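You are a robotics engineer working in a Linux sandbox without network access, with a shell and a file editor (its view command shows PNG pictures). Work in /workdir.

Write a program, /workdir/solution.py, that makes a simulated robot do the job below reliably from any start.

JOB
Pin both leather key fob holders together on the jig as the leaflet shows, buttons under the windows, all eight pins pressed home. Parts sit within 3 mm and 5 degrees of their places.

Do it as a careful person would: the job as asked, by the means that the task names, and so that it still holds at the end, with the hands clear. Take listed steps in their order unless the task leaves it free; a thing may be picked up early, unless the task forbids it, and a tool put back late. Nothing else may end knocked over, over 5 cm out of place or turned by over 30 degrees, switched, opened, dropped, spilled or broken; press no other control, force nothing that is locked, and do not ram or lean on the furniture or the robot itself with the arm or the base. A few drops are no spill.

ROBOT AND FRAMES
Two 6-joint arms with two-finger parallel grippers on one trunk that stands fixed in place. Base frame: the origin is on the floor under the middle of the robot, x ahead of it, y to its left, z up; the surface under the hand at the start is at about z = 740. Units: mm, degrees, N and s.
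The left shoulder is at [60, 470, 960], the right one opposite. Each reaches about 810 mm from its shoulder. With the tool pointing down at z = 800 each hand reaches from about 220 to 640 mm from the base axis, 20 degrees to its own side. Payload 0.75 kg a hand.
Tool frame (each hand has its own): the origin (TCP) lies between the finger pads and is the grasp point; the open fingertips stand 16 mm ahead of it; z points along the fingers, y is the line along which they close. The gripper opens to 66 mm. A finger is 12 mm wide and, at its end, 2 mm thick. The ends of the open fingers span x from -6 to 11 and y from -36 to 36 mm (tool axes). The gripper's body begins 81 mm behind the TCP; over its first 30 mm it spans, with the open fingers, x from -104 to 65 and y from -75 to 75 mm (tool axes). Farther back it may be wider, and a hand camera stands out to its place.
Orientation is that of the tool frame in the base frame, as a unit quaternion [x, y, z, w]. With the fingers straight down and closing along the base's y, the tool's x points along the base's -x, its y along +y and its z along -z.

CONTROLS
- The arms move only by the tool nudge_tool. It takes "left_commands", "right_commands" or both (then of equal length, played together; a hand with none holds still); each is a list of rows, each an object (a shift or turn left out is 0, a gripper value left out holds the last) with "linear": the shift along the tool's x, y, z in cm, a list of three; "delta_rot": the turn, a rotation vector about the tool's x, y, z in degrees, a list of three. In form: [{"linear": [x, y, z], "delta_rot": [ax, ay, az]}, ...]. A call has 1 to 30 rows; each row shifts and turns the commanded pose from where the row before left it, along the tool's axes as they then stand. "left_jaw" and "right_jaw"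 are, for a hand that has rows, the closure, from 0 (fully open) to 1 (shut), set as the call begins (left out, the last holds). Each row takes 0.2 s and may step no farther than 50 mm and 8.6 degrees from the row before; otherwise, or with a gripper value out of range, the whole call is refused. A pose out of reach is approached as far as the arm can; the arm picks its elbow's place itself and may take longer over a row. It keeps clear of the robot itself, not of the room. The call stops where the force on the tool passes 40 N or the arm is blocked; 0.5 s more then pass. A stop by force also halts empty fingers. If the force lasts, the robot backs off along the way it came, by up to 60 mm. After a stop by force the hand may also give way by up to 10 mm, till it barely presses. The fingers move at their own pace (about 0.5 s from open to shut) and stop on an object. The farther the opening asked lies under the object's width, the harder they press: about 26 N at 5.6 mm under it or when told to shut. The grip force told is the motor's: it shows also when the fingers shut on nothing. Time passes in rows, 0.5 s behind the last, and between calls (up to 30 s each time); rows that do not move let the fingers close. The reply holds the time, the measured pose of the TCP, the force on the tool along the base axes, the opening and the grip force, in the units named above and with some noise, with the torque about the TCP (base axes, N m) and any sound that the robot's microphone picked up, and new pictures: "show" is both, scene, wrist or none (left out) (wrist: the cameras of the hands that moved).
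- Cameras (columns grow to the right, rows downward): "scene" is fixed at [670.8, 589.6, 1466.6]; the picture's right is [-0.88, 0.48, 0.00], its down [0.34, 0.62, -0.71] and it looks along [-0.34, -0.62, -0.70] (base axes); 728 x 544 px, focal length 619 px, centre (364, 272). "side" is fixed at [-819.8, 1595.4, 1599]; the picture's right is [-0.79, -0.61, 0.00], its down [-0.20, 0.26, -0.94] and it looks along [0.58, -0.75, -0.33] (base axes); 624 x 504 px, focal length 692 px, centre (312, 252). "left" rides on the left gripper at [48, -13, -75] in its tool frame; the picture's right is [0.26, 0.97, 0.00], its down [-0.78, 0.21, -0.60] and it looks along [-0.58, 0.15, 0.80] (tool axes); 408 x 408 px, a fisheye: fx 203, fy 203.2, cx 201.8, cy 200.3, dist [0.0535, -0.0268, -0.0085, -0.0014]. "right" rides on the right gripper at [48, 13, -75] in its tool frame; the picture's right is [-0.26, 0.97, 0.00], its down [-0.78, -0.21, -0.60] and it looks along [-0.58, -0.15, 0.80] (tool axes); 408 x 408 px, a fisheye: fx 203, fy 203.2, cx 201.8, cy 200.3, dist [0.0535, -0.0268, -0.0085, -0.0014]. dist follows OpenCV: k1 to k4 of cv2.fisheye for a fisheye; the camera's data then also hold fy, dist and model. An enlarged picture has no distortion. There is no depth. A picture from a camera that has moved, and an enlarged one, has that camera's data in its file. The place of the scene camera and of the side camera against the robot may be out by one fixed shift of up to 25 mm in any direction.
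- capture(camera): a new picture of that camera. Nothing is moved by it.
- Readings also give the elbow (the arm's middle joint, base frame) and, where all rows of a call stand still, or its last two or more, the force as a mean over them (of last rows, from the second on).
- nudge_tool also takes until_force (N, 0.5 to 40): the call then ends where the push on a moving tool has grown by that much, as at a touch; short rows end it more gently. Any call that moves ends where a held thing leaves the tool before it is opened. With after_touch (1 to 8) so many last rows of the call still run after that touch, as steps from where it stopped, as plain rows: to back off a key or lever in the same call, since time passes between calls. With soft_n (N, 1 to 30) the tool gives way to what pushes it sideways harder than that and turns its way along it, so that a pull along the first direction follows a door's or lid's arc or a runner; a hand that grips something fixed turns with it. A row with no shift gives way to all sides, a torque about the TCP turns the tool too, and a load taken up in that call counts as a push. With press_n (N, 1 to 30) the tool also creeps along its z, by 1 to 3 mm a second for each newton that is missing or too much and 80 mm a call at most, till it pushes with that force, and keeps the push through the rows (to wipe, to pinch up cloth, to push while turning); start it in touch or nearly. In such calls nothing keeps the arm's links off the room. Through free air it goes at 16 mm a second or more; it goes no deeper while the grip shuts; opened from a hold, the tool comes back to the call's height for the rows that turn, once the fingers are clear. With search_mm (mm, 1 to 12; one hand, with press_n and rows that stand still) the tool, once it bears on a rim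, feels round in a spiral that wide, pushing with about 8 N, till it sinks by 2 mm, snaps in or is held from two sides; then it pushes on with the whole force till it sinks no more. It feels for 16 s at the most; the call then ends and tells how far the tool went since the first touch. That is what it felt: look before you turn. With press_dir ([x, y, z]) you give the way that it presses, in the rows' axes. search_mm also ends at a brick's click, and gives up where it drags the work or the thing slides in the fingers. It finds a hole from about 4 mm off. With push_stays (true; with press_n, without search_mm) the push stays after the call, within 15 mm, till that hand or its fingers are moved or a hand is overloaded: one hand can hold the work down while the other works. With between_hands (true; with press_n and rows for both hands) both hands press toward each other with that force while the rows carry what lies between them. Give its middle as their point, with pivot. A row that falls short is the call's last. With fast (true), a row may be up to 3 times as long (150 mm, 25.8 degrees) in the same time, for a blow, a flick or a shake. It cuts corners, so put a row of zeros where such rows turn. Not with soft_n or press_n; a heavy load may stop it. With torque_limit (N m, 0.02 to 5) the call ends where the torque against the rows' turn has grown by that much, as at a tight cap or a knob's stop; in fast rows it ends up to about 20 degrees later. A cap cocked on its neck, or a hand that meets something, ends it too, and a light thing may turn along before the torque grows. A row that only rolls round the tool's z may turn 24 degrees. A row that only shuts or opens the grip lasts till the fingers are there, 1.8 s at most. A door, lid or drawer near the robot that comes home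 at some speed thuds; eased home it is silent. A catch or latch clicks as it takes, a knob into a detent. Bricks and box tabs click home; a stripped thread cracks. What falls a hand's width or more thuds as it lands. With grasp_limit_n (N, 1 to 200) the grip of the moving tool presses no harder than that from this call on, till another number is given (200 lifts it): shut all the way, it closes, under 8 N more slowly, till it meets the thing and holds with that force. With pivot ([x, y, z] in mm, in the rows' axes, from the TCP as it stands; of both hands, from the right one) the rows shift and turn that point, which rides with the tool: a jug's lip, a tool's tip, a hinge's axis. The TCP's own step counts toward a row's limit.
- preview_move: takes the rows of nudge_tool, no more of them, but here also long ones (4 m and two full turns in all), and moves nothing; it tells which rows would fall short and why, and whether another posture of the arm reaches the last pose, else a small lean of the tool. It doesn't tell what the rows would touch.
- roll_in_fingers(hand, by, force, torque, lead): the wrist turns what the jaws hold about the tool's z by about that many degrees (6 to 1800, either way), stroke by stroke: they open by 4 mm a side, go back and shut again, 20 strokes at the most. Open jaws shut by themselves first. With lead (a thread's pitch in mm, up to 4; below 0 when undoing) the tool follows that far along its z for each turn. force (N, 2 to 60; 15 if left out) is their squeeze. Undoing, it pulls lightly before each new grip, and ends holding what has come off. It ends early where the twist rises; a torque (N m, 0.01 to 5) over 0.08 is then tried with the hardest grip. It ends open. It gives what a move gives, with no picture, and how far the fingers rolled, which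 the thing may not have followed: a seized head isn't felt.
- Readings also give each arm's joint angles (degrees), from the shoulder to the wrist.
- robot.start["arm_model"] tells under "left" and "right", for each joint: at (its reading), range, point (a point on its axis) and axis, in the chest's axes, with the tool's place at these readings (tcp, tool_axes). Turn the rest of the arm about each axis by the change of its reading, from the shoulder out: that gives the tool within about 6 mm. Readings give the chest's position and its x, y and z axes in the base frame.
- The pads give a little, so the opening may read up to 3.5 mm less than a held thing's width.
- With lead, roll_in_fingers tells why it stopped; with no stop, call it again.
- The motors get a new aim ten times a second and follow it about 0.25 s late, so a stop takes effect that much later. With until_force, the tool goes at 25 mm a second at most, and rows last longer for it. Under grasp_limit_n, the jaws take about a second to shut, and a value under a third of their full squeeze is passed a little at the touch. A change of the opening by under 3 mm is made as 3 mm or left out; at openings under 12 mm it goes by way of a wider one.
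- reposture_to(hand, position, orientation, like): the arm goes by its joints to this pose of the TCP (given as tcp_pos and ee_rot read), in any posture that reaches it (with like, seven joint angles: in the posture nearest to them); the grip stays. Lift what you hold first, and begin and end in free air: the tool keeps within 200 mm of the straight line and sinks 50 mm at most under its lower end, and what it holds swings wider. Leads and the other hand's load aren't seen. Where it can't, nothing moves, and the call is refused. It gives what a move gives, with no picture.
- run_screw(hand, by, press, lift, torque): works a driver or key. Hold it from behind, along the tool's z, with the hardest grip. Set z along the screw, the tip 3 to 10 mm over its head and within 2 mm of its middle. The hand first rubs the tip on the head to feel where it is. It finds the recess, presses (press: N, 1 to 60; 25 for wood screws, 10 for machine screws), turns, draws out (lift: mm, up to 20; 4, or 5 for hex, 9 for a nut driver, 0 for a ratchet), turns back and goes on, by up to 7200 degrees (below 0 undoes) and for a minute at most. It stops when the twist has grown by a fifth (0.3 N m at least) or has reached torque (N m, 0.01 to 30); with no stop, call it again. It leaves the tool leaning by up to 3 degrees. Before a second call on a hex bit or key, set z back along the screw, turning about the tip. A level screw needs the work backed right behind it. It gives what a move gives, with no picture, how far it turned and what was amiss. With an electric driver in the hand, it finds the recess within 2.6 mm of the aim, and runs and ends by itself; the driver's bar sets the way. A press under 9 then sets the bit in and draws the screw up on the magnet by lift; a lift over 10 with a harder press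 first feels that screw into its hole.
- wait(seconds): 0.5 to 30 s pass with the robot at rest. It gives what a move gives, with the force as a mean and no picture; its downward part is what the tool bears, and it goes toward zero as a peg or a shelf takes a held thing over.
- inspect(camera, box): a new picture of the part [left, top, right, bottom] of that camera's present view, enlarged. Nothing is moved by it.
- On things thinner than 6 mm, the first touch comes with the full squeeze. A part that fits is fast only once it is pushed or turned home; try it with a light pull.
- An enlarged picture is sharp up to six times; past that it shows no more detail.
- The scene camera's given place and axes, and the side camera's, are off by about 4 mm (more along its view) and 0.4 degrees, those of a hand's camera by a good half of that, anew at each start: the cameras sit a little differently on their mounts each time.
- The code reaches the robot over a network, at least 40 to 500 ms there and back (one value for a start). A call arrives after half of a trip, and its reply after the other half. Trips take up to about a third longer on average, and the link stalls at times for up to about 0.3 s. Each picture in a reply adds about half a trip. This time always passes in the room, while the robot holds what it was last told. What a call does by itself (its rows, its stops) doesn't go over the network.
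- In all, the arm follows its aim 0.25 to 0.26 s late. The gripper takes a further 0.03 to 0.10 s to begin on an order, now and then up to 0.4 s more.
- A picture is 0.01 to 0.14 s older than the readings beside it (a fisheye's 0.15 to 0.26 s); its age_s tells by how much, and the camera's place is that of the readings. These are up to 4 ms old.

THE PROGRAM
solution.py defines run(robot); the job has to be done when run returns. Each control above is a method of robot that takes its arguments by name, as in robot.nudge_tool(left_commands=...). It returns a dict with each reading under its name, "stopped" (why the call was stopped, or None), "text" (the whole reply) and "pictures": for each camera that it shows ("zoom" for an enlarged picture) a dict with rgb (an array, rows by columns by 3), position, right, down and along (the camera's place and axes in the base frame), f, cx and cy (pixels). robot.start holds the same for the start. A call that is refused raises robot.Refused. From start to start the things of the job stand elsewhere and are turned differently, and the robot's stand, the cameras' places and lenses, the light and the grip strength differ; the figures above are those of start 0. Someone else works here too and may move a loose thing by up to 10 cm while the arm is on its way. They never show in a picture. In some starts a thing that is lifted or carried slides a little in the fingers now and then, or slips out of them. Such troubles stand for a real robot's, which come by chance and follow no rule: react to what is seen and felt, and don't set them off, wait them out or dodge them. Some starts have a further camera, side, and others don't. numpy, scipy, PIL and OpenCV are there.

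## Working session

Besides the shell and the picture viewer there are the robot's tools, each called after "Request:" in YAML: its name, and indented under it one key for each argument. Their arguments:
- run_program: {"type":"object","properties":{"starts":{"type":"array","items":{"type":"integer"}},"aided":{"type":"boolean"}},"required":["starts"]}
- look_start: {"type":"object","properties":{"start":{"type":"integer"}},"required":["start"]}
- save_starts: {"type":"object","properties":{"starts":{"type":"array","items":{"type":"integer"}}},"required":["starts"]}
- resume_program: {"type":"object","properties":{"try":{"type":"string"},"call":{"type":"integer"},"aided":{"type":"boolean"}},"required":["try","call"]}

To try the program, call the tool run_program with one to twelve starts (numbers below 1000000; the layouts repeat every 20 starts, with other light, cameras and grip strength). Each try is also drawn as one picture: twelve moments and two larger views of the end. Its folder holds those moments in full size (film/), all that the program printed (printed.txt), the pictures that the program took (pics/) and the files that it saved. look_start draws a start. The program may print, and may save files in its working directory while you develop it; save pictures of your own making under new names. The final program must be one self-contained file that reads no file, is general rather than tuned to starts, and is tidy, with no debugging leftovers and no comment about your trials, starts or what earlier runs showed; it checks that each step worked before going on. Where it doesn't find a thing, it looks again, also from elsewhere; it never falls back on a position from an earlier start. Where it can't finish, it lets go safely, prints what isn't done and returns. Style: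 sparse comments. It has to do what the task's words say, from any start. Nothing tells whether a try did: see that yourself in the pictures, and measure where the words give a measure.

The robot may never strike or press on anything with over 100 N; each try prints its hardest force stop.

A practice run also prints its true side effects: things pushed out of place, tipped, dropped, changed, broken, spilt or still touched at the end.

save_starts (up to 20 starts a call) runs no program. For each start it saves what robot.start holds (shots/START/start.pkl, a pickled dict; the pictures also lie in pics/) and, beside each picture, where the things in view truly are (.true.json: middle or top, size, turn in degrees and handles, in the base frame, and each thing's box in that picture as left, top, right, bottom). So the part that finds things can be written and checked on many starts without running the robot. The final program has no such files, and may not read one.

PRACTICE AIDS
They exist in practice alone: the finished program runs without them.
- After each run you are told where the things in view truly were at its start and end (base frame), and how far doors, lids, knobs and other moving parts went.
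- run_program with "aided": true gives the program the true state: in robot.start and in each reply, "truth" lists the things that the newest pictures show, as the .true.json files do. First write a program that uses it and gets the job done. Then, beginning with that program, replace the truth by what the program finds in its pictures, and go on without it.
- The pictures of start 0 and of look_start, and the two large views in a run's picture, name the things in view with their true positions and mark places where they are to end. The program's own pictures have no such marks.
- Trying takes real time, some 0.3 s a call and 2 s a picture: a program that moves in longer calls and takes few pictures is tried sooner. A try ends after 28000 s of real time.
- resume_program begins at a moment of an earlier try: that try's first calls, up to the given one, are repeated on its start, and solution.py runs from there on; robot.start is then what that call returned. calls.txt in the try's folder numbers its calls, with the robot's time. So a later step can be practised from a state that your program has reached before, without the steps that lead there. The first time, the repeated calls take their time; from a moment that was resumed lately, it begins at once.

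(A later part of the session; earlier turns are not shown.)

```bash
cd /workdir; cat dev/hooks.py dev/e_all.py dev/res.sh dev/x.sh; cat /tmp/t9.py; cat /tmp/t6.py; ls dev
```

```text
# ==== dev hooks
import pickle, time, traceback, functools
np.set_printoptions(precision=2,suppress=True,linewidth=220)
_out=open('dbg.txt','w'); _n=[0]; JOB=[None]; _calls=[0]; _t=[0]; _pic=[None]; _last=[None]
def P(*a): print('[%d]'%_calls[0],*[round(float(x),2) if isinstance(x,(float,np.floating)) else x for x in a],file=_out,flush=True)
def overlay(v,bodies,scene,spacing=3):
    e=Edges(v,bodies,scene,3,spacing); im=v.rgb.astype(np.uint8).copy()
    if len(e):
        ok=((e.peaks>0.25)&(np.abs(e.places)<1.5)).any(1)
        for p,o in zip(e.uv,ok): cv2.circle(im,(int(round((p[0]-.5)*16)),int(round((p[1]-.5)*16))),11,(0,255,255) if o else (255,0,0),-1,cv2.LINE_AA,4)
    return im
def save(tag,v,bodies,scene):
    _n[0]+=1; f='o%03d_%s.jpg'%(_n[0],tag); cv2.imwrite(f,overlay(v,bodies,scene+[b for b in bodies if b not in scene])[...,::-1]); return f
def rel(b):
    M=inv(JOB[0].bench.board.pose)@b.pose
    if b.kind=='pin': return '%s at %s head %.0f pitch %.1f'%(b,M[:3,3].round(1),np.degrees(np.arctan2(-M[1,2],-M[0,2])),np.degrees(np.arcsin(-np.clip(M[2,2],-1,1))))
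    return '%s at %s rot %s'%(b,M[:3,3].round(1),turn_of(M[:3,:3]).round(1))
def describe(T):
    z=T[:3,2]; return 'head %.0f tilt %.0f camz %.1f yz %.1f'%(np.degrees(np.arctan2(z[1],z[0])),np.degrees(np.arccos(-z[2])),T[2,0],T[2,1])
def sh(): return '%.2f/%d'%(_last[0].share,_last[0].count)
def hook(cls,name):
    def deco(f):
        old=getattr(cls,name); setattr(cls,name,lambda *a,**k:f(old,*a,**k)); return f
    return deco
_fit=fit
def fit(*a,**k):
    _last[0]=_fit(*a,**k); return _last[0]
class Spy:
    def __init__(s,r): s.r=r; s.start=r.start; s.Refused=r.Refused; s.truth=r.start.get('truth')
    def __getattr__(s,n):
        def f(**k):
            r=getattr(s.r,n)(**k); _calls[0]+=1; _t[0]=r.get('t',_t[0])
            if r.get('truth'): s.truth=r['truth']
            extra=[l for l in r['text'].split('\n') if not l.startswith(('left','right','chest','t:','stops so far')) and n in ('nudge_tool','wait')]
            if extra or r.get('stopped'): P('  !!',r.get('stopped'),extra)
            return r
        return f
@hook(Bench,'register')
def _(old,self,arm,views,marks,*a):
    T=arm.pose; r=old(self,arm,views,marks,*a); g=gap_between(T,arm.pose)
    P('    reg' if r else '    REGFAIL',arm.side,g,sh(),save('reg',views[0],marks,self.bodies(arm)) if not r or np.abs(g[:3]).max()>2.5 else ''); return r
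@hook(Bench,'picture')
def _(old,self,arm,around=None):
    _pic[0]=old(self,arm,around); return _pic[0]
@hook(Bench,'measure_fingers')
def _(old,self,arm):
    c=arm.camera
    try: old(self,arm)
    finally: P('fingers',gap_between(c,arm.camera),sh(),save('fing',_pic[0],arm.fingers,self.bodies(arm)))
@hook(Bench,'confirm')
def _(old,self,arm,body,place,wide):
    ok=old(self,arm,body,place,wide); sc=self.bodies(arm)
    r=fit_body([_pic[0]],body,sc,spread_of(.001,.001),1) if ok else Fit()
    P(' confirm',ok,rel(body) if ok else '%s %s'%(body,place[:3,3]-self.board.at),'%.2f/%d'%(r.share,r.count),save('conf',_pic[0],[body] if ok else [self.board],sc)); return ok
@hook(Bench,'measure_hold')
def _(old,self,arm,views):
    h=arm.hold; r=old(self,arm,views)
    P('    hold' if r else '    HOLDFAIL',gap_between(h,arm.hold),sh(),'gap',arm.gap,save('hold',views[-1],[arm.held]+self.fixed+[b for b in self.loose if b.kind=='window shell' and arm.held.kind=='pin'],self.bodies(arm))); return r
@hook(Bench,'sharpen')
def _(old,self,arm,views,marks):
    T=arm.pose; old(self,arm,views,marks); P('    sharp',gap_between(T,arm.pose),sh())
@hook(Bench,'refit')
def _(old,self,arm,views,body,*a):
    M=body.pose; r=old(self,arm,views,body,*a)
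    if len(views)>1: P('    refit',gap_between(M,body.pose),sh(),save('refit',views[-1],[body]+arm.fingers,self.bodies(arm)))
    return r
@hook(Arm,'home_in')
def _(old,self,point,goal,*a,**k):
    m=apply(self.pose,point)-goal; n=_calls[0]; r=old(self,point,goal,*a,**k); P('    home_in',m,'->',apply(self.pose,point)-goal,_calls[0]-n,'calls',r); return r
@hook(Arm,'sink')
def _(old,self,point,goal,*a):
    m=apply(self.pose,point)-goal; n=_calls[0]; r=old(self,point,goal,*a); P('    sink',a,m,'->',apply(self.pose,point)-goal,_calls[0]-n,'calls'); return r
@hook(Arm,'trim')
def _(old,self,point,goal,w,o=0,push=None):
    old(self,point,goal,w,o,push)
    if _pushing[0] is not None: P('      push',push,apply(self.pose,point)-_pushing[0][0],'dF',(self.force-_pushing[0][1]).round())
_pushing=[None]
@hook(Job,'push')
def _(old,self,arm,point,goal,limit):
    _pushing[0]=(goal,arm.force)
    try: r=old(self,arm,point,goal,limit)
    finally: _pushing[0]=None
    P('  PUSHED',r); return r
@hook(Job,'steer')
def _(old,self,arm,*a):
    T,pts=old(self,arm,*a); P('   steered',np.array(arm.miss(T,pts)),gap_between(T,arm.pose)[3:]); return T,pts
@hook(Arm,'set_jaws')
def _(old,self,o,**k):
    r=old(self,o,**k); P('    jaws',o,self.gap,self.reply[self.side+'_gripper_force']); return r
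@hook(Job,'pick')
def _(old,self,L):
    P('PICK',L.arm.side,rel(L.body),describe(L.source@L.grasp.tools),'open',L.grasp.opening,'cost',L.cost,'last',L.last); return old(self,L)
@hook(Job,'put')
def _(old,self,L):
    P('PUT',L.body,'last' if L.last else 'STOP %s'%(L.place[:3,3]-self.bench.board.at).round(),describe(L.place@inv(L.arm.hold))); return old(self,L)
@hook(Job,'insert')
def _(old,self,L,hole,aim):
    P('INSERT',hole,aim,describe(L.place@inv(L.arm.hold))); _pic[0]=None
    try: old(self,L,hole,aim)
    finally:
        if not L.arm.held: P('RESULT pin',L.body.at-self.home_of(hole)[:3,3],'lean',lean_of(L.body.pose),sh(),save('pin',_pic[0],[L.body],self.bench.bodies(L.arm)))
@hook(Job,'examine')
def _(old,self,arm,body):
    try: old(self,arm,body)
    finally: P('RESULT',body,gap_between(self.bench.place_of(body.kind,body.side),body.pose),sh(),save('result',_pic[0],[body,self.bench.jig],self.bench.bodies(arm)))
@hook(Job,'press')
def _(old,self,hole):
    P('PRESS',hole); old(self,hole)
@hook(Job,'drag')
def _(old,self,bodies):
    P('DRAG',[rel(b) for b in bodies])
    try: old(self,bodies)
    finally: P('DRAGGED',[(rel(b),self.drags[b][-1].round()) for b in bodies if b in self.drags],describe(self.active.pose))
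@hook(Job,'recover')
def _(old,self,t):
    P('TROUBLE',t); old(self,t)
@hook(Job,'hover')
def _(old,self,arm,*a):
    P('  hover',arm.side,np.round(a)); old(self,arm,*a)
@hook(Job,'next_leg')
def _(old,self,*a):
    snapshot(self); return old(self,*a)
def snapshot(job):
    b=job.bench; ix=b.loose.index
    st=dict(call=_calls[0],fixed=[x.pose for x in b.fixed],leaflet=b.leaflet.pose,platform=b.platform.pose,
      loose=[(x.kind,x.side,x.pose) for x in b.loose],active=b.arms.index(job.active) if job.active else None,
      pinned={h:ix(p) for h,p in job.pinned.items()},pressed=job.pressed,opening=job.opening,
      arms=[dict(x=a.calibration.x,P=a.calibration.P,camera=a.camera,friction=dict(a.friction.__dict__),command=a.command,chain=dict(a.chain.__dict__),
                 lens={k:v for k,v in a.lens.__dict__.items() if k!='rgb'},held=ix(a.held) if a.held else None,hold=a.hold) for a in b.arms])
    pickle.dump(st,open('ck%04d.pkl'%_calls[0],'wb'))
def restore(robot,st):
    spy=Spy(robot); start=dict(robot.start); _calls[0]=st['call']
    dummy=dict(rgb=np.zeros((408,408,3)),f=200,cx=200,cy=200,right=[1,0,0],down=[0,1,0],along=[0,0,1],position=[0,0,0])
    start['pictures']={'left':dummy,'right':dummy}; spy.start=start
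    job=JOB[0]=Job(spy); b=job.bench
    for x,M in zip(b.fixed,st['fixed']): x.pose=M
    b.leaflet.pose,b.platform.pose,b.loose=st['leaflet'],st['platform'],[]
    for k,s,M in st['loose']:
        x=Body('pin',b.pin_shape,M,s) if k=='pin' else b.parts[k,s]; x.pose=M; b.loose.append(x)
    for a,d in zip(b.arms,st['arms']):
        a.chain.__dict__.update(d['chain']); a.lens.__dict__.update(d['lens']); a.q=None; a.note(start)
        a.calibration.x,a.calibration.P,a.camera,a.command,a.hold=d['x'],d['P'],d['camera'],d['command'],d['hold']; a.friction.__dict__.update(d['friction'] if 'gearing' in d['friction'] else {})
        a.held=None if d['held'] is None else b.loose[d['held']]
    job.active=None if st['active'] is None else b.arms[st['active']]
    job.pinned={h:b.loose[i] for h,i in st.get('pinned',{}).items()}; job.pressed=set(st.get('pressed',())); job.opening=st.get('opening',66)
    return job
def run(robot):
    t=time.process_time()
    if 'STATE' in globals():
        job=restore(robot,STATE); job.survey=lambda:None; lay=job.lay
        job.lay=lambda b:None if b in job.bench.loose and b is not job.active.held and job.seated(b,2) else lay(b)
    else: job=JOB[0]=Job(Spy(robot))
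    try:
        job.work(); P('DONE'); job.park(job.active)
    except Exception: P('FAILED',traceback.format_exc())
    P('cpu',time.process_time()-t,'t',_t[0])
#!/bin/bash
# dev/res.sh RUNDIR CALL script : build solution.py that resumes from a checkpoint
cd /workdir; python - "$1" "$2" > /tmp/_state.py <<'X'
import sys,base64,zlib
print("import base64,zlib\nSTATE=pickle.loads(zlib.decompress(base64.b64decode(%r)))"%base64.b64encode(zlib.compress(open('%s/ck%04d.pkl'%(sys.argv[1],int(sys.argv[2])),'rb').read())))
X
shift; shift; dev/mk.sh dev/hooks.py /tmp/_state.py "$@"
#!/bin/bash
# run a dev script on top of the src modules
cd /workdir; f=$(mktemp /tmp/x_XXXX.py); cat src/[a-${UPTO:-z}]_*.py dev/dbg.py dev/scene0.py dev/state.py "$1" > $f; shift; python $f "$@"; rm $f
def G_head(bends=(35, 45, 52, 60, 68, 76, 90, 105, 120, 135, 150)): return pin_grasps(bends,(0,180))
def G_collar():
    bend, roll, depth, wide = grid((45,60,75,90,105), (0,180), (2.5, 1.2), (1, 0))
    R = hinge(1, 180 - bend) @ hinge(2, roll)
    return Grasps(pose([0,0,-15.5]-np.einsum("nij,nj->ni", R, PAD - np.outer(depth, UP)), R), 7.7, np.where(wide, 18, 12.5), 4+2*(1-wide))
def G_ends():
    yaw, side, wide = grid((90,-90), (-2.5,0,2.5), (1, 0))
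    R = hinge(1, 90+0*yaw) @ hinge(2, yaw)
    return Grasps(pose([0,0,-14]-np.einsum("nij,nj->ni", R, PAD - np.column_stack([side,0*side,3+0*side])), R), 41, np.where(wide, 52, 46), 4+2*(1-wide))
SETS=dict(head=G_head(),collar=G_collar(),ends=G_ends())
def costs(b,p):
    ter=b.terrain(p); V=variants(p,p.pose)
    return {k:min(cheapest(arm,ter,V@G.tools[:,None],G.opening[:,None],G.cost[:,None])[0].min() for arm in b.arms) for k,G in SETS.items()}
if __name__=='__main__':
  for n in (0,1,2,3,4,7,11,12,13,15):
    b=load_bench('runs/012_start%d'%n)
    for built in (0,1):
        if built: stack(b)
        for p in b.pins:
            c=costs(b,p)
            if c['head']>14: print(n,'built' if built else 'early',relp(b,p),{k:round(float(v),1) for k,v in c.items()},flush=True)
def stack(b):
    for (k,s),x in b.parts.items():
        x.pose=b.place_of(k,s)
        if x not in b.loose: b.loose.append(x)
for n in sys.argv[1:]:
    b=load_bench('runs/012_start'+n); t=time.time(); print('start',n,len(b.pins))
    def bring(bodies,goal):
        for k in range(4):
            t=time.time()
            try: L=Planner(b,bodies,goal).fetch()
            except Trouble as e: print('  !!',e,[(inv(b.board.pose)@x.pose)[:3,3] for x in bodies]); return None
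            if not L.last or L.cost>8 or L.body.kind=='pin': print('  ',L.body,L.arm.side,'last' if L.last else 'STOP %s'%(L.place[:2,3]-b.board.at[:2]),'%.1f'%L.cost,(L.source[:3,3]-b.board.at).round(),describe(L.source@L.grasp.tools),'|',describe(L.place@L.grasp.tools),L.grasp.opening,'%.1fs'%(time.time()-t))
            L.body.pose=L.place
            if L.last: return L.body
    for kind in LAYERS:
        for s in (1,-1):
            if b.parts[kind,s] in b.loose: bring([b.parts[kind,s]],b.place_of(kind,s))
    stack(b); free=b.pins
    for hx,hy in HOLES:
        for s in (1,-1):
            if not free: break
            p=bring(free,b.place_of('window shell',s)@pose([hx,hy,FLANGE-PIN_COLLAR+4.5]))
            if p: free.remove(p)
armsim.py
ba.py
base.py
cam.py
dbg.py
e_all.py
e_desc.py
e_flat.py
e_id.py
e_move.py
e_move2.py
e_move3.py
e_noise.py
e_pin.py
e_pin2.py
e_press.py
e_stiff.py
e_survey.py
fitfinger.py
fitpin.py
fitrem.py
hooks.py
kin.py
lib0.py
mk.sh
mont.py
ortho.txt
plot.py
res.sh
scat.py
scene0.py
state.py
x.sh
```

View /workdir/start0/pics/000_scene.png

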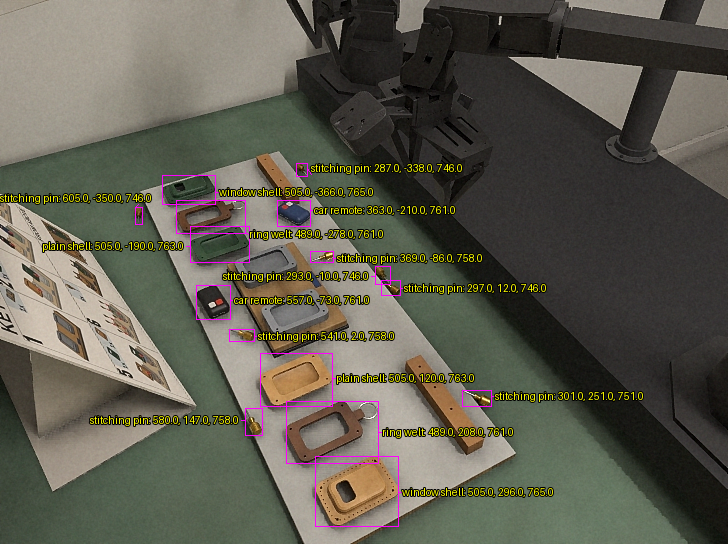

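```bash
cd /workdir; ls runs | tail -30; sed -n 1,140p runs/034_start1/dbg.txt | cut -c1-200; cat dev/state.py
```

```text
018_start0
019_start0
020_start0
021_start1
021_start2
022_start1
022_start3
022_start4
023_start1
023_start4
024_start1
024_start4
025_start1
026_start1
026_start3
026_start4
027_start1
028_start1
029_start1
030_start1
031_start1
032_start1
033_start1
034_start0
034_start1
034_start13
034_start3
034_start4
035_start0
035_start13
[3]   hover left [  0 290]
[7]     reg left [ 5.11 -9.99  1.78  0.56 -0.89 -1.33] 0.96/440 o001_reg.jpg
[8] fingers [ 1.56 -1.05  1.48 -0.04 -0.03  0.05] 0.96/102 o002_fing.jpg
[10]     reg left [-1.43 -0.57 -0.12 -0.07  0.1   0.08] 0.94/457 
[11]  confirm True black remote at [-63.3 152.5 760.6] rot [  0.1  -0.5 127.9] 0.78/183 o003_conf.jpg
[11]   hover left [ 0 80]
[14]     reg left [-0.71 -0.8   1.19 -0.05 -0.09  0.13] 0.90/620 
[15]  confirm True brass pin at [-178.9   -9.6  746.1] head 76 pitch 0.1 0.76/54 o004_conf.jpg
[16]  confirm True brass pin at [-154.5   15.8  758.1] head -39 pitch 0.2 0.54/44 o005_conf.jpg
[17]  confirm False brass pin [-174.5    0.5  752. ] 0.00/0 o006_conf.jpg
[18]  confirm False brass pin [-153.5    5.   752. ] 0.00/0 o007_conf.jpg
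[19]  confirm False brass pin [-149.   17.  752.] 0.00/0 o008_conf.jpg
[19]   hover left [-170   80]
[22]     reg left [-0.64 -0.33  0.33 -0.12 -0.01  0.08] 0.83/678 
[23]  confirm False blue remote [-108.5 -154.   760.9] 0.00/0 o009_conf.jpg
[24]  confirm False blue remote [ -86.  -146.5  760.9] 0.00/0 o010_conf.jpg
[25]  confirm True brass pin at [ -80.8 -194.2  758.1] head 153 pitch -0.1 0.79/42 o011_conf.jpg
[26]  confirm True brass pin at [-131.9  -64.1  758. ] head -31 pitch 0.0 0.90/75 o012_conf.jpg
[27]  confirm True brass pin at [-110.4 -190.4  758.1] head 157 pitch 0.1 0.69/38 o013_conf.jpg
[28]  confirm False brass pin [ -87.5 -199.   752. ] 0.00/0 o014_conf.jpg
[29]  confirm False brass pin [-183.5 -275.5  752. ] 0.00/0 o015_conf.jpg
[30]  confirm False brass pin [-120.5  -70.   752. ] 0.00/0 o016_conf.jpg
[31]  confirm False brass pin [-116. -190.  752.] 0.00/0 o017_conf.jpg
[32]  confirm False brass pin [-137.   -59.5  752. ] 0.00/0 o018_conf.jpg
[32]   hover left [-170  290]
[35]     reg left [-1.13 -0.18 -0.3  -0.06  0.11 -0.01] 0.89/674 
[36]  confirm True brass pin at [-84.2 342.9 758.1] head -126 pitch 0.0 0.64/57 o019_conf.jpg
[37]  confirm True brass pin at [-141.5  302.9  758. ] head -124 pitch -0.1 0.75/79 o020_conf.jpg
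[37]   hover right [   0 -290]
[43]     reg right [ 3.9   5.77  3.56 -0.65 -2.12  3.12] 0.88/358 o021_reg.jpg
[44] fingers [ 0.94  0.13  1.27 -0.04 -0.03  0.08] 0.96/100 o022_fing.jpg
[46]     reg right [-1.32  0.37 -0.09  0.03  0.05  0.07] 0.88/362 
[47]  confirm True blue remote at [-100.3 -149.6  760.7] rot [-0.8 -0.3 -0.2] 0.76/168 o023_conf.jpg
[48]  confirm True brass pin at [-186.1 -284.   747. ] head 36 pitch 14.8 0.87/55 o024_conf.jpg
[48]   hover right [  0 -80]
[51]     reg right [-1.63  0.16 -0.62  0.   -0.01  0.07] 0.84/589 
[51]   hover right [-170  -80]
[54]     reg right [ 0.24 -0.52 -0.52 -0.11 -0.03 -0.03] 0.79/671 
[54]   hover right [-170 -290]
[57]     reg right [-0.64 -0.06  0.01  0.01  0.05 -0.02] 0.85/587 
[57] PICK left tan plain shell at [ 35. 155. 765.] rot [0. 0. 0.] head 0 tilt 25 camz 0.4 yz 0.0 open 66.0 cost 2.38 last True
[63]     reg left [ 0.07 -0.27  0.92 -0.02 -0.    0.04] 0.80/399 
[64]     refit [ 0.13 -0.15 -0.08  0.38  0.12 -0.06] 0.94/575 o025_refit.jpg
[68]     sink () [ 1.5  -2.38 16.35] -> [-0.55 -0.34 -0.03] 4 calls
[70]     reg left [ 0.01 -0.06  0.08  0.05 -0.01 -0.06] 0.82/379 
[71]     refit [ 0.03 -0.01 -0.08  0.1  -0.09  0.  ] 0.92/528 o026_refit.jpg
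[71]    steered [0.71 5.12] [-0.97 -0.27 -0.37]
[73]     sink (0,) [-0.45 -0.39  4.82] -> [-1.02 -0.16 -0.68] 2 calls
[73]     home_in [-1.02 -0.16 -0.38] -> [-1.02 -0.16 -0.38] 0 calls True
[74]     jaws 0 56.8 32.8
[75] PUT tan plain shell last head -2 tilt 25 camz 0.4 yz 0.0
[78]     reg left [ 0.19  0.18  0.55 -0.04  0.04  0.03] 0.84/379 
[79]     hold [ 0.26 -0.03 -0.4   0.16 -0.65  0.09] 0.76/443 gap 56.8 o027_hold.jpg
[79]     sharp [ 0.21  0.2   0.14  0.01 -0.01  0.04] 0.96/159
[83]     sink () [-0.23 -0.15 13.9 ] -> [0.08 0.24 0.08] 4 calls
[85]     reg left [-0.21 -0.16 -0.04  0.01  0.02 -0.05] 0.87/343 
[86]     hold [-0.1   0.03  0.22 -0.05  0.29 -0.04] 0.75/432 gap 56.8 o028_hold.jpg
[86]     sharp [ 0.08  0.22 -0.    0.05  0.01  0.03] 0.98/186
[86]    steered [0.54 4.88] [-0.03  0.52  0.  ]
[91]     sink (0,) [-0.17  0.51  4.28] -> [ 0.74 -0.11  1.21] 5 calls
[95]     sink () [0.39 1.69 9.8 ] -> [0.85 0.42 0.15] 3 calls
[100]     sink () [-0.44  2.32  8.07] -> [ 0.44  0.18 -0.52] 4 calls
[105]     sink () [-1.56  2.08  8.54] -> [ 0.   -0.39  0.45] 4 calls
[107]     reg left [-0.13  0.15  0.16  0.01  0.06  0.  ] 0.86/348 
[108]     hold [ 0.03 -0.01 -0.01 -0.09  0.9  -0.05] 0.73/423 gap 56.8 o029_hold.jpg
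[108]     sharp [0.14 0.23 0.06 0.04 0.   0.02] 0.99/187
[108]    steered [0.13 5.98] [ 0.18 -0.65 -0.  ]
[113]     sink (0,) [0.02 0.12 5.38] -> [ 0.85 -0.93  3.02] 5 calls
[122]     sink () [-1.44  1.06  7.81] -> [-0.04 -0.68  1.01] 8 calls
[130]     sink () [-0.5   1.22  8.28] -> [-0.33 -0.4   0.59] 7 calls
[138]     sink () [-0.34 -0.14  9.03] -> [-0.56  0.06 -0.72] 7 calls
[146]     sink () [-0.36  2.16  7.23] -> [0.84 0.22 0.66] 7 calls
[153]     sink () [0.58 0.36 9.31] -> [0.58 0.24 0.5 ] 6 calls
[155]     reg left [-0.02 -0.02  0.31  0.01 -0.   -0.08] 0.87/343 
[156]     hold [ 0.    0.02  0.02  0.03 -0.05  0.05] 0.74/429 gap 56.8 o030_hold.jpg
[156]     sharp [ 0.04  0.23 -0.03  0.06  0.01  0.02] 0.96/183
[160]     sink () [-0.62  1.5   7.58] -> [-0.06 -0.06  0.24] 3 calls
[162]     reg left [ 0.09  0.2  -0.09 -0.01  0.02  0.05] 0.88/343 
[163]     hold [-0.02 -0.    0.03 -0.03  0.05  0.01] 0.75/433 gap 56.8 o031_hold.jpg
[163]     sharp [0.07 0.2  0.01 0.04 0.01 0.03] 0.97/184
[163]    steered [0.52 5.42] [0.21 0.25 0.23]
[168]     sink (0,) [0.09 0.35 4.82] -> [0.5  0.03 0.94] 5 calls
[169]     jaws 66.0 66.0 0.1
[172]     reg left [ 0.22 -0.12  0.15 -0.03 -0.04 -0.04] 0.86/442 
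[173]     sharp [ 0.2   0.23  0.33  0.03 -0.01  0.05] 0.97/235
[173] RESULT tan plain shell [ 0.45 -0.11 -0.06  0.69  0.06  0.04] 0.96/564 o032_result.jpg
[173] PICK right green plain shell at [  35. -155.  765.] rot [0. 0. 0.] head 0 tilt 25 camz 0.4 yz 0.0 open 66.0 cost 2.0 last True
[179]     reg right [ 0.52  0.37  1.29  0.08 -0.09  0.01] 0.75/346 
[180]     refit [ 0.14 -0.04 -0.24 -0.15  0.07 -0.02] 0.84/521 o033_refit.jpg
[184]     sink () [ 1.8   2.08 16.53] -> [-0.41 -0.5  -0.6 ] 4 calls
[186]     reg right [ 0.23 -0.17  0.09 -0.02  0.01 -0.03] 0.80/344 
[187]     refit [ 0.04  0.05 -0.02 -0.02 -0.02  0.01] 0.86/495 o034_refit.jpg
[187]    steered [0.67 4.5 ] [ 0.45 -0.59  0.57]
[189]     sink (0,) [-0.03 -0.62  4.2 ] -> [ 0.19 -0.33  0.22] 2 calls
[189]     home_in [ 0.19 -0.33  0.52] -> [ 0.19 -0.33  0.52] 0 calls True
[190]     jaws 0 56.8 33.0
[191] PUT green plain shell last head 2 tilt 25 camz 0.4 yz -0.0
[194]     reg right [ 0.06 -0.18  0.65  0.03 -0.02 -0.02] 0.82/336 
[195]     hold [ 0.17 -0.07  0.32 -0.14 -0.01  0.1 ] 0.80/460 gap 56.8 o035_hold.jpg
[195]     sharp [ 0.11 -0.1   0.02 -0.03 -0.01  0.05] 0.95/226
[198]     sink () [ 0.21  0.9  13.79] -> [ 0.06 -0.74 -0.11] 3 calls
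[203]     sink () [-1.01 -1.67 10.49] -> [0.18 0.19 0.3 ] 4 calls
[205]     reg right [-0.19 -0.17 -0.03  0.01  0.02 -0.04] 0.82/310 
[206]     hold [ 0.    0.01 -0.03  0.01  0.01 -0.03] 0.86/492 gap 56.8 o036_hold.jpg
[206]     sharp [ 0.17 -0.24 -0.03 -0.07 -0.    0.02] 0.95/193
[206]    steered [0.59 5.45] [-0.17  0.19  0.2 ]
[208]     sink (0,) [ 0.04 -0.45  4.85] -> [-0.23 -0.84 -0.12] 2 calls
[214]     sink () [-0.06 -1.22 11.54] -> [ 0.23 -0.57 -0.49] 5 calls
[219]     sink () [-0.54 -0.82  9.92] -> [ 0.51 -0.08  0.58] 4 calls
[224]     sink () [-0.91  0.5  10.8 ] -> [-0.07 -0.62 -0.22] 4 calls
[229]     sink () [-0.4  -0.98  9.81] -> [-0.28  0.03 -0.04] 4 calls
[231]     reg right [-0.02 -0.04  0.3   0.03 -0.01 -0.02] 0.83/312 
[232]     hold [ 0.01 -0.   -0.    0.03  0.11 -0.03] 0.86/495 gap 56.8 o037_hold.jpg
[232]     sharp [ 0.16 -0.21 -0.04 -0.06 -0.    0.01] 0.93/187
[232]    steered [0.65 5.52] [-0.17  0.16  0.32]
[236]     sink (0,) [-0.23 -0.34  4.92] -> [-0.02 -0.1   0.39] 4 calls
[237]     jaws 66.0 66.0 0.0
[240]     reg right [ 0.22  0.04  0.42  0.05 -0.05  0.  ] 0.85/394 
[241]     sharp [-0.15 -0.31 -0.47 -0.07  0.04 -0.03] 0.91/228
[241] RESULT green plain shell [-0.44 -0.61 -0.88 -0.33  0.04  0.22] 0.91/538 o038_result.jpg
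[241] PICK left black remote at [-63.3 152.5 760.6] rot [  0.1  -0.5 127.9] head 127 tilt 15 camz 0.3 yz 0.0 open 49.0 cost 2.69 last True
[246]     reg left [ 0.11 -0.64  0.2   0.27  0.09  0.1 ] 0.77/421 
[247]     refit [ 0.39  0.83  0.24 -0.29  0.22 -0.02] 1.00/370 o039_refit.jpg
[252]     sink () [-2.17 -2.86 15.72] -> [ 0.13 -0.96  0.68] 5 calls
[254]     reg left [-0.37 -0.03  0.15  0.08  0.13  0.04] 0.75/404 
[255]     refit [ 0.11 -0.35  0.28 -0.21  0.1   0.03] 1.00/379 o040_refit.jpg
[255]    steered [ 0.77 12.2 ] [ 0.33 -0.36 -0.21]
[258]     sink (0,) [-0.68 -0.31 11.9 ] -> [-1.19  0.93 -0.4 ] 3 calls
[258]     home_in [-1.19  0.93 -0.1 ] -> [-1.19  0.93 -0.1 ] 0 calls True
[259]     jaws 0 33.7 33.6
[260] PUT black remote last head -2 tilt 15 camz 0.3 yz 0.0
[263]     reg left [ 0.66  0.78  0.14  0.06 -0.01  0.02] 0.88/450 
[264]     hold [-0.01  0.09 -0.12  0.04  0.18  0.01] 0.91/356 gap 33.7 o041_hold.jpg
[264]     sharp [ 0.08  0.16  0.12  0.02 -0.03  0.1 ] 0.87/344
[267]     sink () [ 2.3  -0.41 15.28] -> [ 0.13  0.35 -0.02] 3 calls
[269]     reg left [-0.09 -0.28 -0.03 -0.08  0.03 -0.06] 0.91/452 
[270]     hold [-0.05  0.02  0.13 -0.01 -0.02 -0.  ] 0.88/346 gap 33.7 o042_hold.jpg
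[270]     sharp [ 0.11  0.1   0.07 -0.01 -0.02  0.08] 0.84/289
[270]    steered [0.27 6.87] [ 0.19 -0.2  -0.1 ]
[272]     sink (0,) [0.23 0.   6.27] -> [-0.14  0.09 -0.86] 2 calls
class FakeRobot:
    def __init__(s,n): s.start=pickle.load(open(f'/workdir/shots/{n%20}/start.pkl','rb'))
def load_bench(d):
    n=int(d.split('start')[-1]); b=Bench(FakeRobot(n)); st=pickle.load(open(d+'/state.pkl','rb'))
    for x in b.fixed: x.pose=st['board']@x.pose
    b.leaflet.pose=st['leaflet']; b.loose=[]
    for k,s,M in st['loose']:
        x=Body('pin',b.pin_shape,M) if k=='pin' else b.parts[k,s]; x.pose=M; b.loose.append(x)
    for a,(x,P,c) in zip(b.arms,st['cal']): a.calibration.x,a.calibration.P,a.camera=x,P,c
    b.platform.pose=pose(np.mean([a.calibration.x[18:21] for a in b.arms],axis=0))
    return b
def describe(T):
    z=T[:3,2]; return 'head %4.0f tilt %3.0f camz %.1f'%(np.degrees(np.arctan2(z[1],z[0])),np.degrees(np.arccos(-z[2])),T[2,0])
def load_views(d):
    """Saved looks: (side, views, bodies)"""
    out=[]; n=int(d.split('start')[-1]); b=Bench(FakeRobot(n))
    for r in pickle.load(open(d+'/views.pkl','rb')):
        if not r['views']: continue
        vs=[]
        for v in r['views']:
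            w=View.__new__(View); w.__dict__.update(v); w.rgb=cv2.imdecode(v['rgb'],1).astype(np.float32); vs.append(w)
        arm=b.arms[r['side']=='right']; sc=[]; racks=[x for x in b.fixed if x.kind=='rack']
        for k,s,M in r['bodies']:
            shape=b.pin_shape if k=='pin' else b.parts[k,s].shape if k in LAYERS else [x for x in b.fixed+[b.leaflet,b.platform,arm.palm]+arm.fingers if x.kind==k and x.side==s][0].shape
            sc.append(Body(k,shape,M,s))
        out.append((r,vs,sc))
    return out
def truth_things(n):
    import glob,json
    out=[]
    for f in sorted(glob.glob(f'/workdir/shots/{n%20}/pics/*.true.json')):
        for t in json.load(open(f))['things']:
            if not any(t['name']==o['name'] and t['centre']==o['centre'] for o in out): out.append(t)
    return out
def true_bench(n):
    b=Bench(FakeRobot(n)); O=pose(origin_of(n))
    for x in b.fixed+b.loose: x.pose=O@x.pose
    ref=load_bench('runs/012_start%d'%{470:0,520:2,570:13}[int(O[0,3])]); b.leaflet.pose=O@inv(ref.board.pose)@ref.leaflet.pose
    rem=[t for t in truth_things(n) if t['name']=='car remote']
    for t,s in zip(rem,(1,-1)):
        x=b.parts['remote',s]; x.pose=pose(t['centre'],rot_z(t['yaw'])); b.loose.append(x)
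    for t in truth_things(n):
        if t['name']=='stitching pin':
            R=rot_z(t['yaw']+90)@rot_y(t['tilt']); b.loose.append(Body('pin',b.pin_shape,pose(t['centre']+R[:,2]*14,R)))
    return b
def stack(b):
    for (k,s),x in b.parts.items():
        x.pose=b.place_of(k,s)
        if x not in b.loose: b.loose.append(x)
def relp(b,p):
    M=inv(b.board.pose)@p.pose
    return '%s head %.0f pitch %.0f'%(M[:3,3].round(),np.degrees(np.arctan2(-M[1,2],-M[0,2])),np.degrees(np.arcsin(np.clip(-M[2,2],-1,1))))
```

```bash
cd /workdir; grep -n "PICK\|PUT\|INSERT\|RESULT\|TROUBLE\|PRESS\|PUSHED\|DRAG\|DONE\|FAILED" runs/034_start1/dbg.txt | cut -c1-170 | cut -d: -f2-
```

```text
[57] PICK left tan plain shell at [ 35. 155. 765.] rot [0. 0. 0.] head 0 tilt 25 camz 0.4 yz 0.0 open 66.0 cost 2.38 last True
[75] PUT tan plain shell last head -2 tilt 25 camz 0.4 yz 0.0
[173] RESULT tan plain shell [ 0.45 -0.11 -0.06  0.69  0.06  0.04] 0.96/564 o032_result.jpg
[173] PICK right green plain shell at [  35. -155.  765.] rot [0. 0. 0.] head 0 tilt 25 camz 0.4 yz 0.0 open 66.0 cost 2.0 last True
[191] PUT green plain shell last head 2 tilt 25 camz 0.4 yz -0.0
[241] RESULT green plain shell [-0.44 -0.61 -0.88 -0.33  0.04  0.22] 0.91/538 o038_result.jpg
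[241] PICK left black remote at [-63.3 152.5 760.6] rot [  0.1  -0.5 127.9] head 127 tilt 15 camz 0.3 yz 0.0 open 49.0 cost 2.69 last True
[260] PUT black remote last head -2 tilt 15 camz 0.3 yz 0.0
[277] RESULT black remote [-0.15  0.42 -0.35  0.29  0.1  -0.29] 0.94/338 o043_result.jpg
[277] PICK right blue remote at [-100.3 -149.6  760.7] rot [-0.8 -0.3 -0.2] head -3 tilt 15 camz 0.3 yz 0.0 open 49.0 cost 1.56 last True
[296] PUT blue remote last head -0 tilt 16 camz 0.3 yz 0.0
[324] RESULT blue remote [ 0.35 -0.86  0.28 -1.5  -0.77  1.4 ] 0.96/343 o048_result.jpg
[324] PICK left brown welt at [ 35. 243. 759.] rot [0. 0. 0.] head 0 tilt 25 camz 0.4 yz 0.0 open 66.0 cost 2.29 last True
[342] PUT brown welt last head -1 tilt 25 camz 0.4 yz 0.0
[396] RESULT brown welt [ 0.12  0.73 -0.29  0.03  0.04 -0.16] 0.85/447 o054_result.jpg
[396] PICK right brown welt at [  35. -243.  759.] rot [0. 0. 0.] head 0 tilt 20 camz 0.3 yz 0.0 open 66.0 cost 2.22 last True
[416] PUT brown welt last head 3 tilt 20 camz 0.3 yz -0.0
[494] RESULT brown welt [ 0.54 -0.04 -0.09  0.08 -0.07  0.09] 0.82/424 o061_result.jpg
[494] PICK left tan window shell at [ 35. 331. 759.] rot [0. 0. 0.] head 0 tilt 20 camz 0.3 yz 0.0 open 55.5 cost 0.91 last True
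[514] PUT tan window shell last head -2 tilt 20 camz 0.3 yz 0.0
[552] RESULT tan window shell [ 0.04  0.51  0.37  0.11 -0.42 -0.05] 0.95/474 o066_result.jpg
[552] PICK right green window shell at [  35. -331.  759.] rot [0. 0. 0.] head 0 tilt 20 camz 0.3 yz 0.0 open 55.5 cost 0.84 last True
[574] PUT green window shell last head 2 tilt 20 camz 0.3 yz -0.0
[613] RESULT green window shell [ 0.28 -0.14  0.41  0.   -0.67  0.22] 0.92/456 o071_result.jpg
[613] PICK left brass pin at [-84.2 342.9 758.1] head -126 pitch 0.0 head -126 tilt 30 camz -0.5 yz -0.0 open 23.0 cost 0.13 last True
[642] INSERT (1, 36.5, 21.5) [0. 0.] head -70 tilt 60 camz 0.9 yz 0.0
[681]   PUSHED 0.69
[686] RESULT pin [0.19 0.05 4.09] lean 0.53 0.57/50 o076_pin.jpg
[686] PICK right brass pin at [-131.9  -64.1  758. ] head -31 pitch 0.0 head -31 tilt 30 camz -0.5 yz -0.0 open 23.0 cost 0.13 last True
[706] INSERT (-1, 36.5, 21.5) [0. 0.] head -1 tilt 59 camz 0.9 yz 0.0
[729]   PUSHED 2.21
[734] RESULT pin [-0.36 -0.57  6.22] lean 0.96 0.95/83 o081_pin.jpg
[734] PICK right brass pin at [ -80.8 -194.2  758.1] head 153 pitch -0.1 head 153 tilt 30 camz -0.5 yz -0.0 open 23.0 cost 0.52 last True
[753] INSERT (1, 36.5, -21.5) [0. 0.] head 10 tilt 60 camz 0.9 yz 0.0
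[779]   PUSHED 0.75
[784] RESULT pin [-0.31  0.07  5.4 ] lean 0.64 0.88/79 o086_pin.jpg
[784] PICK right brass pin at [-154.5   15.8  758.1] head -39 pitch 0.2 head -39 tilt 30 camz -0.5 yz -0.0 open 23.0 cost 2.42 last True
[814] INSERT (-1, 36.5, -21.5) [0. 0.] head 0 tilt 59 camz 0.9 yz 0.0
[842]   PUSHED 1.72
[847] RESULT pin [-0.2  -0.07  7.12] lean 0.68 0.94/83 o091_pin.jpg
[847] PICK right brass pin at [-186.1 -284.   747. ] head 36 pitch 14.8 head -144 tilt 0 camz 0.0 yz -0.0 open 23.0 cost 15.93 last False
[866] PUT brass pin STOP [-135.   -0.  758.] head 88 tilt 16 camz 0.3 yz 0.0
[883] PICK left brass pin at [-134.6   -0.4  758.1] head -89 pitch -1.8 head -89 tilt 28 camz -0.5 yz 0.0 open 23.0 cost 0.13 last True
[915] INSERT (1, -36.5, 21.5) [0. 0.] head -100 tilt 61 camz 0.9 yz -0.0
[965]   PUSHED 0.28
[970] RESULT pin [0.12 0.36 4.3 ] lean 0.49 0.75/66 o101_pin.jpg
[970] PICK right brass pin at [-110.4 -190.4  758.1] head 157 pitch 0.1 head -114 tilt 20 camz -0.0 yz 0.3 open 17.0 cost 24.41 last False
[993] PUT brass pin STOP [-135.   -0.  758.] head -12 tilt 0 camz 0.0 yz -0.0
[1006] PICK right brass pin at [-135.1   -1.1  758.1] head 121 pitch -2.1 head 121 tilt 28 camz -0.5 yz -0.0 open 23.0 cost 0.13 last True
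[1022] INSERT (-1, -36.5, 21.5) [0. 0.] head 10 tilt 61 camz 0.9 yz 0.0
[1043]   PUSHED 1.97
[1048] RESULT pin [-0.37 -0.76  7.12] lean 1.13 0.89/80 o110_pin.jpg
[1048] DRAG ['brass pin at [-178.9   -9.6  746.1] head 76 pitch 0.1', 'brass pin at [-141.5  302.9  758. ] head -124 pitch -0.1']
[1070] DRAGGED [('brass pin at [-195.8  -10.   746. ] head 75 pitch 0.2', array([-28.,   0.,   0.]))] head 173 tilt 10 camz 0.2 yz -0.0
[1070] TROUBLE the brass pin is no longer where it was
[1077] PICK left brass pin at [-183.7   -8.4  746. ] head 76 pitch 0.1 head -104 tilt 15 camz 0.3 yz -0.0 open 17.0 cost 19.15 last False
[1104] PUT brass pin STOP [-135.   80.  758.] head -90 tilt 15 camz 0.3 yz -0.0
[1125] PICK right brass pin at [-135.1   79.7  758.1] head 90 pitch 1.5 head 90 tilt 31 camz -0.5 yz -0.0 open 23.0 cost 0.13 last True
[1143] INSERT (1, -36.5, -21.5) [0. 0.] head 20 tilt 58 camz 0.9 yz 0.0
[1174]   PUSHED 1.5
[1179] RESULT pin [-0.68 -0.16  6.93] lean 1.03 0.87/77 o123_pin.jpg
[1179] DRAG ['brass pin at [-141.5  302.9  758. ] head -124 pitch -0.1']
[1208] DRAGGED [('brass pin at [-143.8  305.5  758.1] head -123 pitch 0.1', array([-24.,  14.,   0.]))] head 80 tilt 10 camz 0.2 yz -0.0
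[1208] DRAG ['brass pin at [-143.8  305.5  758.1] head -123 pitch 0.1']
[1228] DRAGGED [('brass pin at [-158.4  296.7  757.9] head -124 pitch -0.1', array([-24., -14.,   0.]))] head 151 tilt 10 camz 0.2 yz -0.0
[1228] TROUBLE the brass pin is no longer where it was
[1234] DRAG ['brass pin at [-144.2  304.7  758.1] head -125 pitch -0.0']
[1253] DRAGGED [('brass pin at [-146.6  306.6  758. ] head -121 pitch -0.1', array([-28.,   0.,   0.]))] head 137 tilt 11 camz 0.2 yz -0.0
[1253] DRAG ['brass pin at [-146.6  306.6  758. ] head -121 pitch -0.1']
[1273] DRAGGED [('brass pin at [-155.7  291.7  757.8] head -123 pitch -0.2', array([-14., -24.,   0.]))] head 119 tilt 20 camz 0.3 yz 0.0
[1273] TROUBLE the brass pin is no longer where it was
[1279] PICK left brass pin at [-148.   305.4  758.4] head -124 pitch 11.9 head 30 tilt 20 camz -0.3 yz -0.2 open 17.0 cost 26.97 last False
[1313] PUT brass pin STOP [-135.  120.  758.] head -119 tilt 27 camz -0.5 yz 0.0
[1333] PICK right brass pin at [-134.6  119.6  758.1] head 61 pitch -1.5 head 61 tilt 29 camz -0.5 yz -0.0 open 23.0 cost 0.38 last True
[1357] INSERT (-1, -36.5, -21.5) [0. 0.] head 20 tilt 59 camz 0.9 yz 0.0
[1379]   PUSHED 1.2
[1384] RESULT pin [-0.77 -0.83  6.12] lean 1.62 0.85/74 o146_pin.jpg
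[1384] PRESS (-1, -36.5, -21.5)
[1405]   PUSHED 2.8
[1406] PRESS (-1, -36.5, 21.5)
[1428]   PUSHED 2.85
[1429] PRESS (-1, 36.5, -21.5)
[1450]   PUSHED 2.71
[1451] PRESS (-1, 36.5, 21.5)
[1468]   PUSHED 3.13
[1469] PRESS (1, -36.5, -21.5)
[1491]   PUSHED 3.0
[1492] PRESS (1, -36.5, 21.5)
[1514]   PUSHED 2.85
[1515] PRESS (1, 36.5, -21.5)
[1536]   PUSHED 4.04
[1537] PRESS (1, 36.5, 21.5)
[1558]   PUSHED 3.09
[1559] DONE
```

```bash
cd /workdir; awk '/PICK.*pin/{c++} c>=2' runs/034_start4/dbg.txt | sed -n 1,75p | cut -c1-160; echo ....; awk '/PRESS/{c++} c>=1' runs/034_start4/dbg.txt | sed -n 1,45p | cut -c1-160
```

```text
[1093] PICK right brass pin at [ -67.6 -230.4  758.1] head 130 pitch 0.0 head 130 tilt 30 camz -0.5 yz -0.0 open 23.0 cost 0.13 last True
[1098]     reg right [-1.29 -0.74 -0.49 -0.26  0.21  0.32] 0.85/163 
[1099]     refit [2.04 1.3  0.22 0.11 0.   0.46] 0.81/121 o106_refit.jpg
[1107]     sink () [-5.17 -1.23 13.53] -> [1.89 1.01 0.89] 8 calls
[1111]     sink () [-0.04  0.91 13.73] -> [-0.7   0.64 -0.39] 3 calls
[1113]     reg right [-0.24 -0.14 -0.32 -0.05  0.03  0.05] 0.87/137 
[1114]     refit [ 0.29 -0.19  0.21 -0.06 -0.04 -0.06] 0.81/117 o107_refit.jpg
[1114]    steered [ 1.33 11.96] [ 0.07  0.37 -0.06]
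[1119]     sink (0,) [-1.14  0.66 11.66] -> [0.21 0.62 0.91] 5 calls
[1120]     home_in [0.21 0.62 1.21] -> [-0.1   0.52  0.29] 1 calls True
[1121]     jaws 0 10.4 28.4
[1122] INSERT (-1, 36.5, 21.5) [0. 0.] head 10 tilt 60 camz 0.9 yz 0.0
[1126]     reg right [-0.01  1.17  0.69  0.17 -0.01  0.19] 0.98/218 
[1127]     hold [ 0.18  0.11 -0.49  0.27  0.2  -0.04] 0.86/95 gap 10.4 o108_hold.jpg
[1127]     sharp [0.4  0.25 0.19 0.06 0.05 0.05] 0.97/85
[1130]     sink () [-0.56  0.01 11.97] -> [-0.71 -1.3   0.47] 2 calls
[1134]     sink () [-0.51  1.22 12.31] -> [-0.2   0.62  0.25] 3 calls
[1137]     sink () [-0.56 -0.05 11.5 ] -> [-1.   -1.13 -0.18] 2 calls
[1141]     sink () [-1.82 -2.03 11.48] -> [ 0.14 -0.43  0.43] 3 calls
[1143]     reg right [-0.28  0.38  0.27  0.06  0.05  0.09] 0.97/244 
[1144]     hold [ 0.17  0.08 -0.37  0.24  0.49  0.09] 0.72/82 gap 10.4 o109_hold.jpg
[1144]     sharp [-0.    0.25  0.23  0.02 -0.04  0.03] 0.96/76
[1144]    steered [ 0.56 17.36] [-0.21 -0.02  0.41]
[1145]       push 0.0 [-0.23  0.31 15.82] dF [ 0.  1. -0.]
[1146]       push 0.0 [ 0.04  0.64 14.53] dF [1. 1. 0.]
[1147]       push 0.0 [ 0.46  1.71 14.44] dF [ 2.  4. -0.]
[1148]       push 1.5 [-0.19  0.27 11.72] dF [ 2.  4. -0.]
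[1149]       push 1.5 [-0.17 -0.29  9.55] dF [-1. -0.  2.]
[1150]       push 1.5 [ 0.19 -0.17  8.58] dF [-2. -1.  4.]
[1151]       push 1.5 [0.97 0.17 8.45] dF [-1.  1.  3.]
[1152]       push 3.23 [1.29 0.09 8.1 ] dF [0. 2. 5.]
[1153]       push 5.21 [1.52 0.05 7.32] dF [0. 1. 7.]
[1154]       push 7.49 [ 0.82 -0.46  3.57] dF [5. 6. 4.]
[1155]       push 7.49 [ 0.66 -0.8   1.13] dF [1. 1. 9.]
[1156]       push 7.49 [ 0.71 -0.78  0.93] dF [ 0.  0. 10.]
[1157]       push 0 [ 0.56 -0.29  0.69] dF [-2. -1.  4.]
[1157]   PUSHED 0.93
[1158]     jaws 23.0 22.4 0.0
[1161]     reg right [0.09 0.18 0.45 0.13 0.07 0.01] 0.96/288 
[1162] RESULT pin [-0.04 -0.35  6.12] lean 0.24 0.88/79 o110_pin.jpg
[1162] PICK right brass pin at [-135.7 -125.7  758.1] head -167 pitch -0.1 head -167 tilt 30 camz -0.5 yz -0.0 open 23.0 cost 1.18 last True
[1165]     reg right [-0.4  -0.71 -0.18 -0.09  0.23 -0.06] 0.94/150 
[1166]     refit [-1.14  1.47 -0.27  0.09 -0.69  0.35] 0.69/103 o111_refit.jpg
[1172]     sink () [ 1.11 -2.33 14.76] -> [-0.16  0.26  0.16] 6 calls
[1174]     reg right [-0.1  -0.09 -0.14  0.03  0.07 -0.01] 0.90/112 
[1175]     refit [-0.47 -0.18 -0.2  -0.01 -0.17 -0.16] 0.67/96 o112_refit.jpg
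[1175]    steered [ 0.28 13.01] [-0.19  0.98 -0.28]
[1178]     sink (0,) [ 0.08  0.24 12.71] -> [-0.08 -0.25 -0.11] 3 calls
[1178]     home_in [-0.08 -0.25  0.19] -> [-0.08 -0.25  0.19] 0 calls True
[1179]     jaws 0 10.4 28.4
[1180] INSERT (1, 36.5, -21.5) [0. 0.] head 10 tilt 59 camz 0.9 yz -0.0
[1183]     reg right [ 0.24  0.69  0.7   0.07 -0.08  0.13] 0.85/171 
[1184]     hold [ 0.83  0.12 -0.68  0.51 -0.36  0.45] 0.78/87 gap 10.4 o113_hold.jpg
[1184]     sharp [0.29 0.5  0.27 0.1  0.05 0.09] 0.99/78
[1191]     sink () [-0.31 -0.08 14.29] -> [0.32 0.09 0.03] 7 calls
[1193]     reg right [-0.28  0.18 -0.12  0.    0.04  0.  ] 0.79/169 
[1194]     hold [ 0.15  0.09 -0.4   0.25  0.15 -0.06] 0.75/85 gap 10.4 o114_hold.jpg
[1194]     sharp [ 0.02  0.42  0.27  0.05 -0.01  0.06] 0.93/50
[1194]    steered [ 0.65 16.32] [1.11 0.42 0.72]
[1195]       push 0.0 [-0.15  0.57 14.  ] dF [-0. -0.  0.]
[1196]       push 0.0 [ 0.34  0.95 13.65] dF [ 0.  1. -0.]
[1197]       push 1.5 [ 0.28  0.64 11.25] dF [1. 2. 0.]
[1198]       push 1.5 [ 0.4   0.16 10.24] dF [-0.  1.  2.]
[1199]       push 1.5 [0.81 0.35 9.35] dF [-1. -1.  3.]
[1200]       push 3.23 [1.26 0.69 8.23] dF [-1. -0.  5.]
[1201]       push 3.23 [1.34 0.65 7.94] dF [-1. -1.  5.]
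[1202]       push 5.21 [1.23 0.26 4.58] dF [3. 3. 4.]
[1203]       push 5.21 [1.24 0.23 2.21] dF [0. 1. 6.]
[1204]       push 5.21 [ 1.46 -0.12  1.21] dF [-1. -1.  8.]
[1205]       push 5.21 [ 1.45 -0.15  1.2 ] dF [-0. -1.  8.]
[1206]       push 7.49 [1.84 0.27 1.11] dF [-1. -1.  9.]
[1207]       push 0 [1.52 0.2  0.67] dF [-5. -8.  4.]
[1207]   PUSHED 1.11
[1208]     jaws 23.0 22.4 0.0
[1211]     reg right [-0.05  0.08  0.3   0.03  0.   -0.03] 0.82/240 
....
[2023] PRESS (-1, -36.5, -21.5)
[2026]     reg right [ 0.38 -0.84 -0.21 -0.15 -0.   -0.01] 0.75/389 
[2029]     sink () [-3.3  -4.02  7.47] -> [ 0.13 -0.06  0.41] 3 calls
[2030]       push 0.0 [0.43 0.44 6.83] dF [-0. -0.  1.]
[2031]       push 0.0 [0.52 0.47 5.74] dF [-0. -1.  1.]
[2032]       push 0.0 [1.44 1.34 5.75] dF [0. 0. 3.]
[2033]       push 1.5 [1.44 1.45 5.74] dF [0. 0. 4.]
[2034]       push 3.23 [1.66 1.68 5.64] dF [1. 1. 4.]
[2035]       push 5.21 [2.11 2.09 5.54] dF [2. 3. 7.]
[2036]       push 7.49 [2.6  2.46 5.36] dF [3. 4. 9.]
[2037]   !! None ['heard: snap']
[2037]       push 10.11 [1.72 1.44 2.95] dF [3. 4. 9.]
[2038]       push 0 [0.45 0.36 3.43] dF [-1. -1.  1.]
[2038]   PUSHED 2.95
[2039] PRESS (-1, -36.5, 21.5)
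[2042]     reg right [ 0.24 -1.3   0.25 -0.15  0.07 -0.16] 0.79/462 
[2050]     sink () [ 1.02 -1.39 11.68] -> [0.89 1.05 1.11] 8 calls
[2057]     sink () [-0.09  0.57 10.84] -> [0.12 1.11 0.6 ] 6 calls
[2061]     sink () [-0.73 -0.03  8.4 ] -> [-0.27 -0.01  0.68] 3 calls
[2062]       push 0.0 [-0.04  0.39  8.43] dF [-1. -0.  2.]
[2063]       push 0.0 [0.42 0.72 8.33] dF [-1. -1.  4.]
[2064]       push 1.5 [1.13 1.14 7.31] dF [1. 1. 9.]
[2065]       push 1.5 [1.13 1.16 7.31] dF [ 0.  1. 10.]
[2066]       push 3.23 [1.15 1.33 6.99] dF [ 1.  2. 11.]
[2067]       push 5.21 [0.98 1.15 6.88] dF [ 1.  2. 11.]
[2068]       push 7.49 [-0.34 -0.07  4.67] dF [1. 2. 8.]
[2069]   !! None ['heard: snap']
[2069]       push 7.49 [0.29 0.3  2.86] dF [-0.  1. 10.]
[2070]       push 0 [0.12 0.42 3.14] dF [-4. -4.  3.]
[2070]   PUSHED 2.86
[2071] PRESS (-1, 36.5, -21.5)
[2074]     reg right [-0.03 -1.27 -0.17 -0.24  0.08  0.01] 0.73/319 
[2078]     sink () [-0.05 -2.67  9.62] -> [ 0.75 -0.29  0.43] 4 calls
[2079]       push 0.0 [-0.17 -0.68  9.02] dF [-0.  0.  0.]
[2080]       push 0.0 [0.64 0.07 8.62] dF [0. 1. 4.]
[2081]       push 1.5 [1.54 0.61 8.81] dF [1. 1. 8.]
[2082]       push 3.23 [1.62 0.75 8.1 ] dF [ 2.  2. 10.]
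[2083]       push 5.21 [1.13 0.57 8.11] dF [ 2.  2. 10.]
[2084]       push 7.49 [0.93 0.74 7.72] dF [ 2.  2. 11.]
[2085]       push 10.11 [0.85 0.61 7.5 ] dF [ 1.  2. 13.]
[2086]       push 13.13 [0.75 0.14 7.21] dF [ 2.  2. 14.]
[2087]   !! None ['heard: snap']
[2087]       push 16.6 [-1.14 -1.11  3.31] dF [ 2.  2. 13.]
[2088]       push 4.6 [-0.26 -0.16  3.6 ] dF [-4. -4.  7.]
[2089]       push 0 [-0.36  0.16  3.82] dF [-4. -4.  1.]
```

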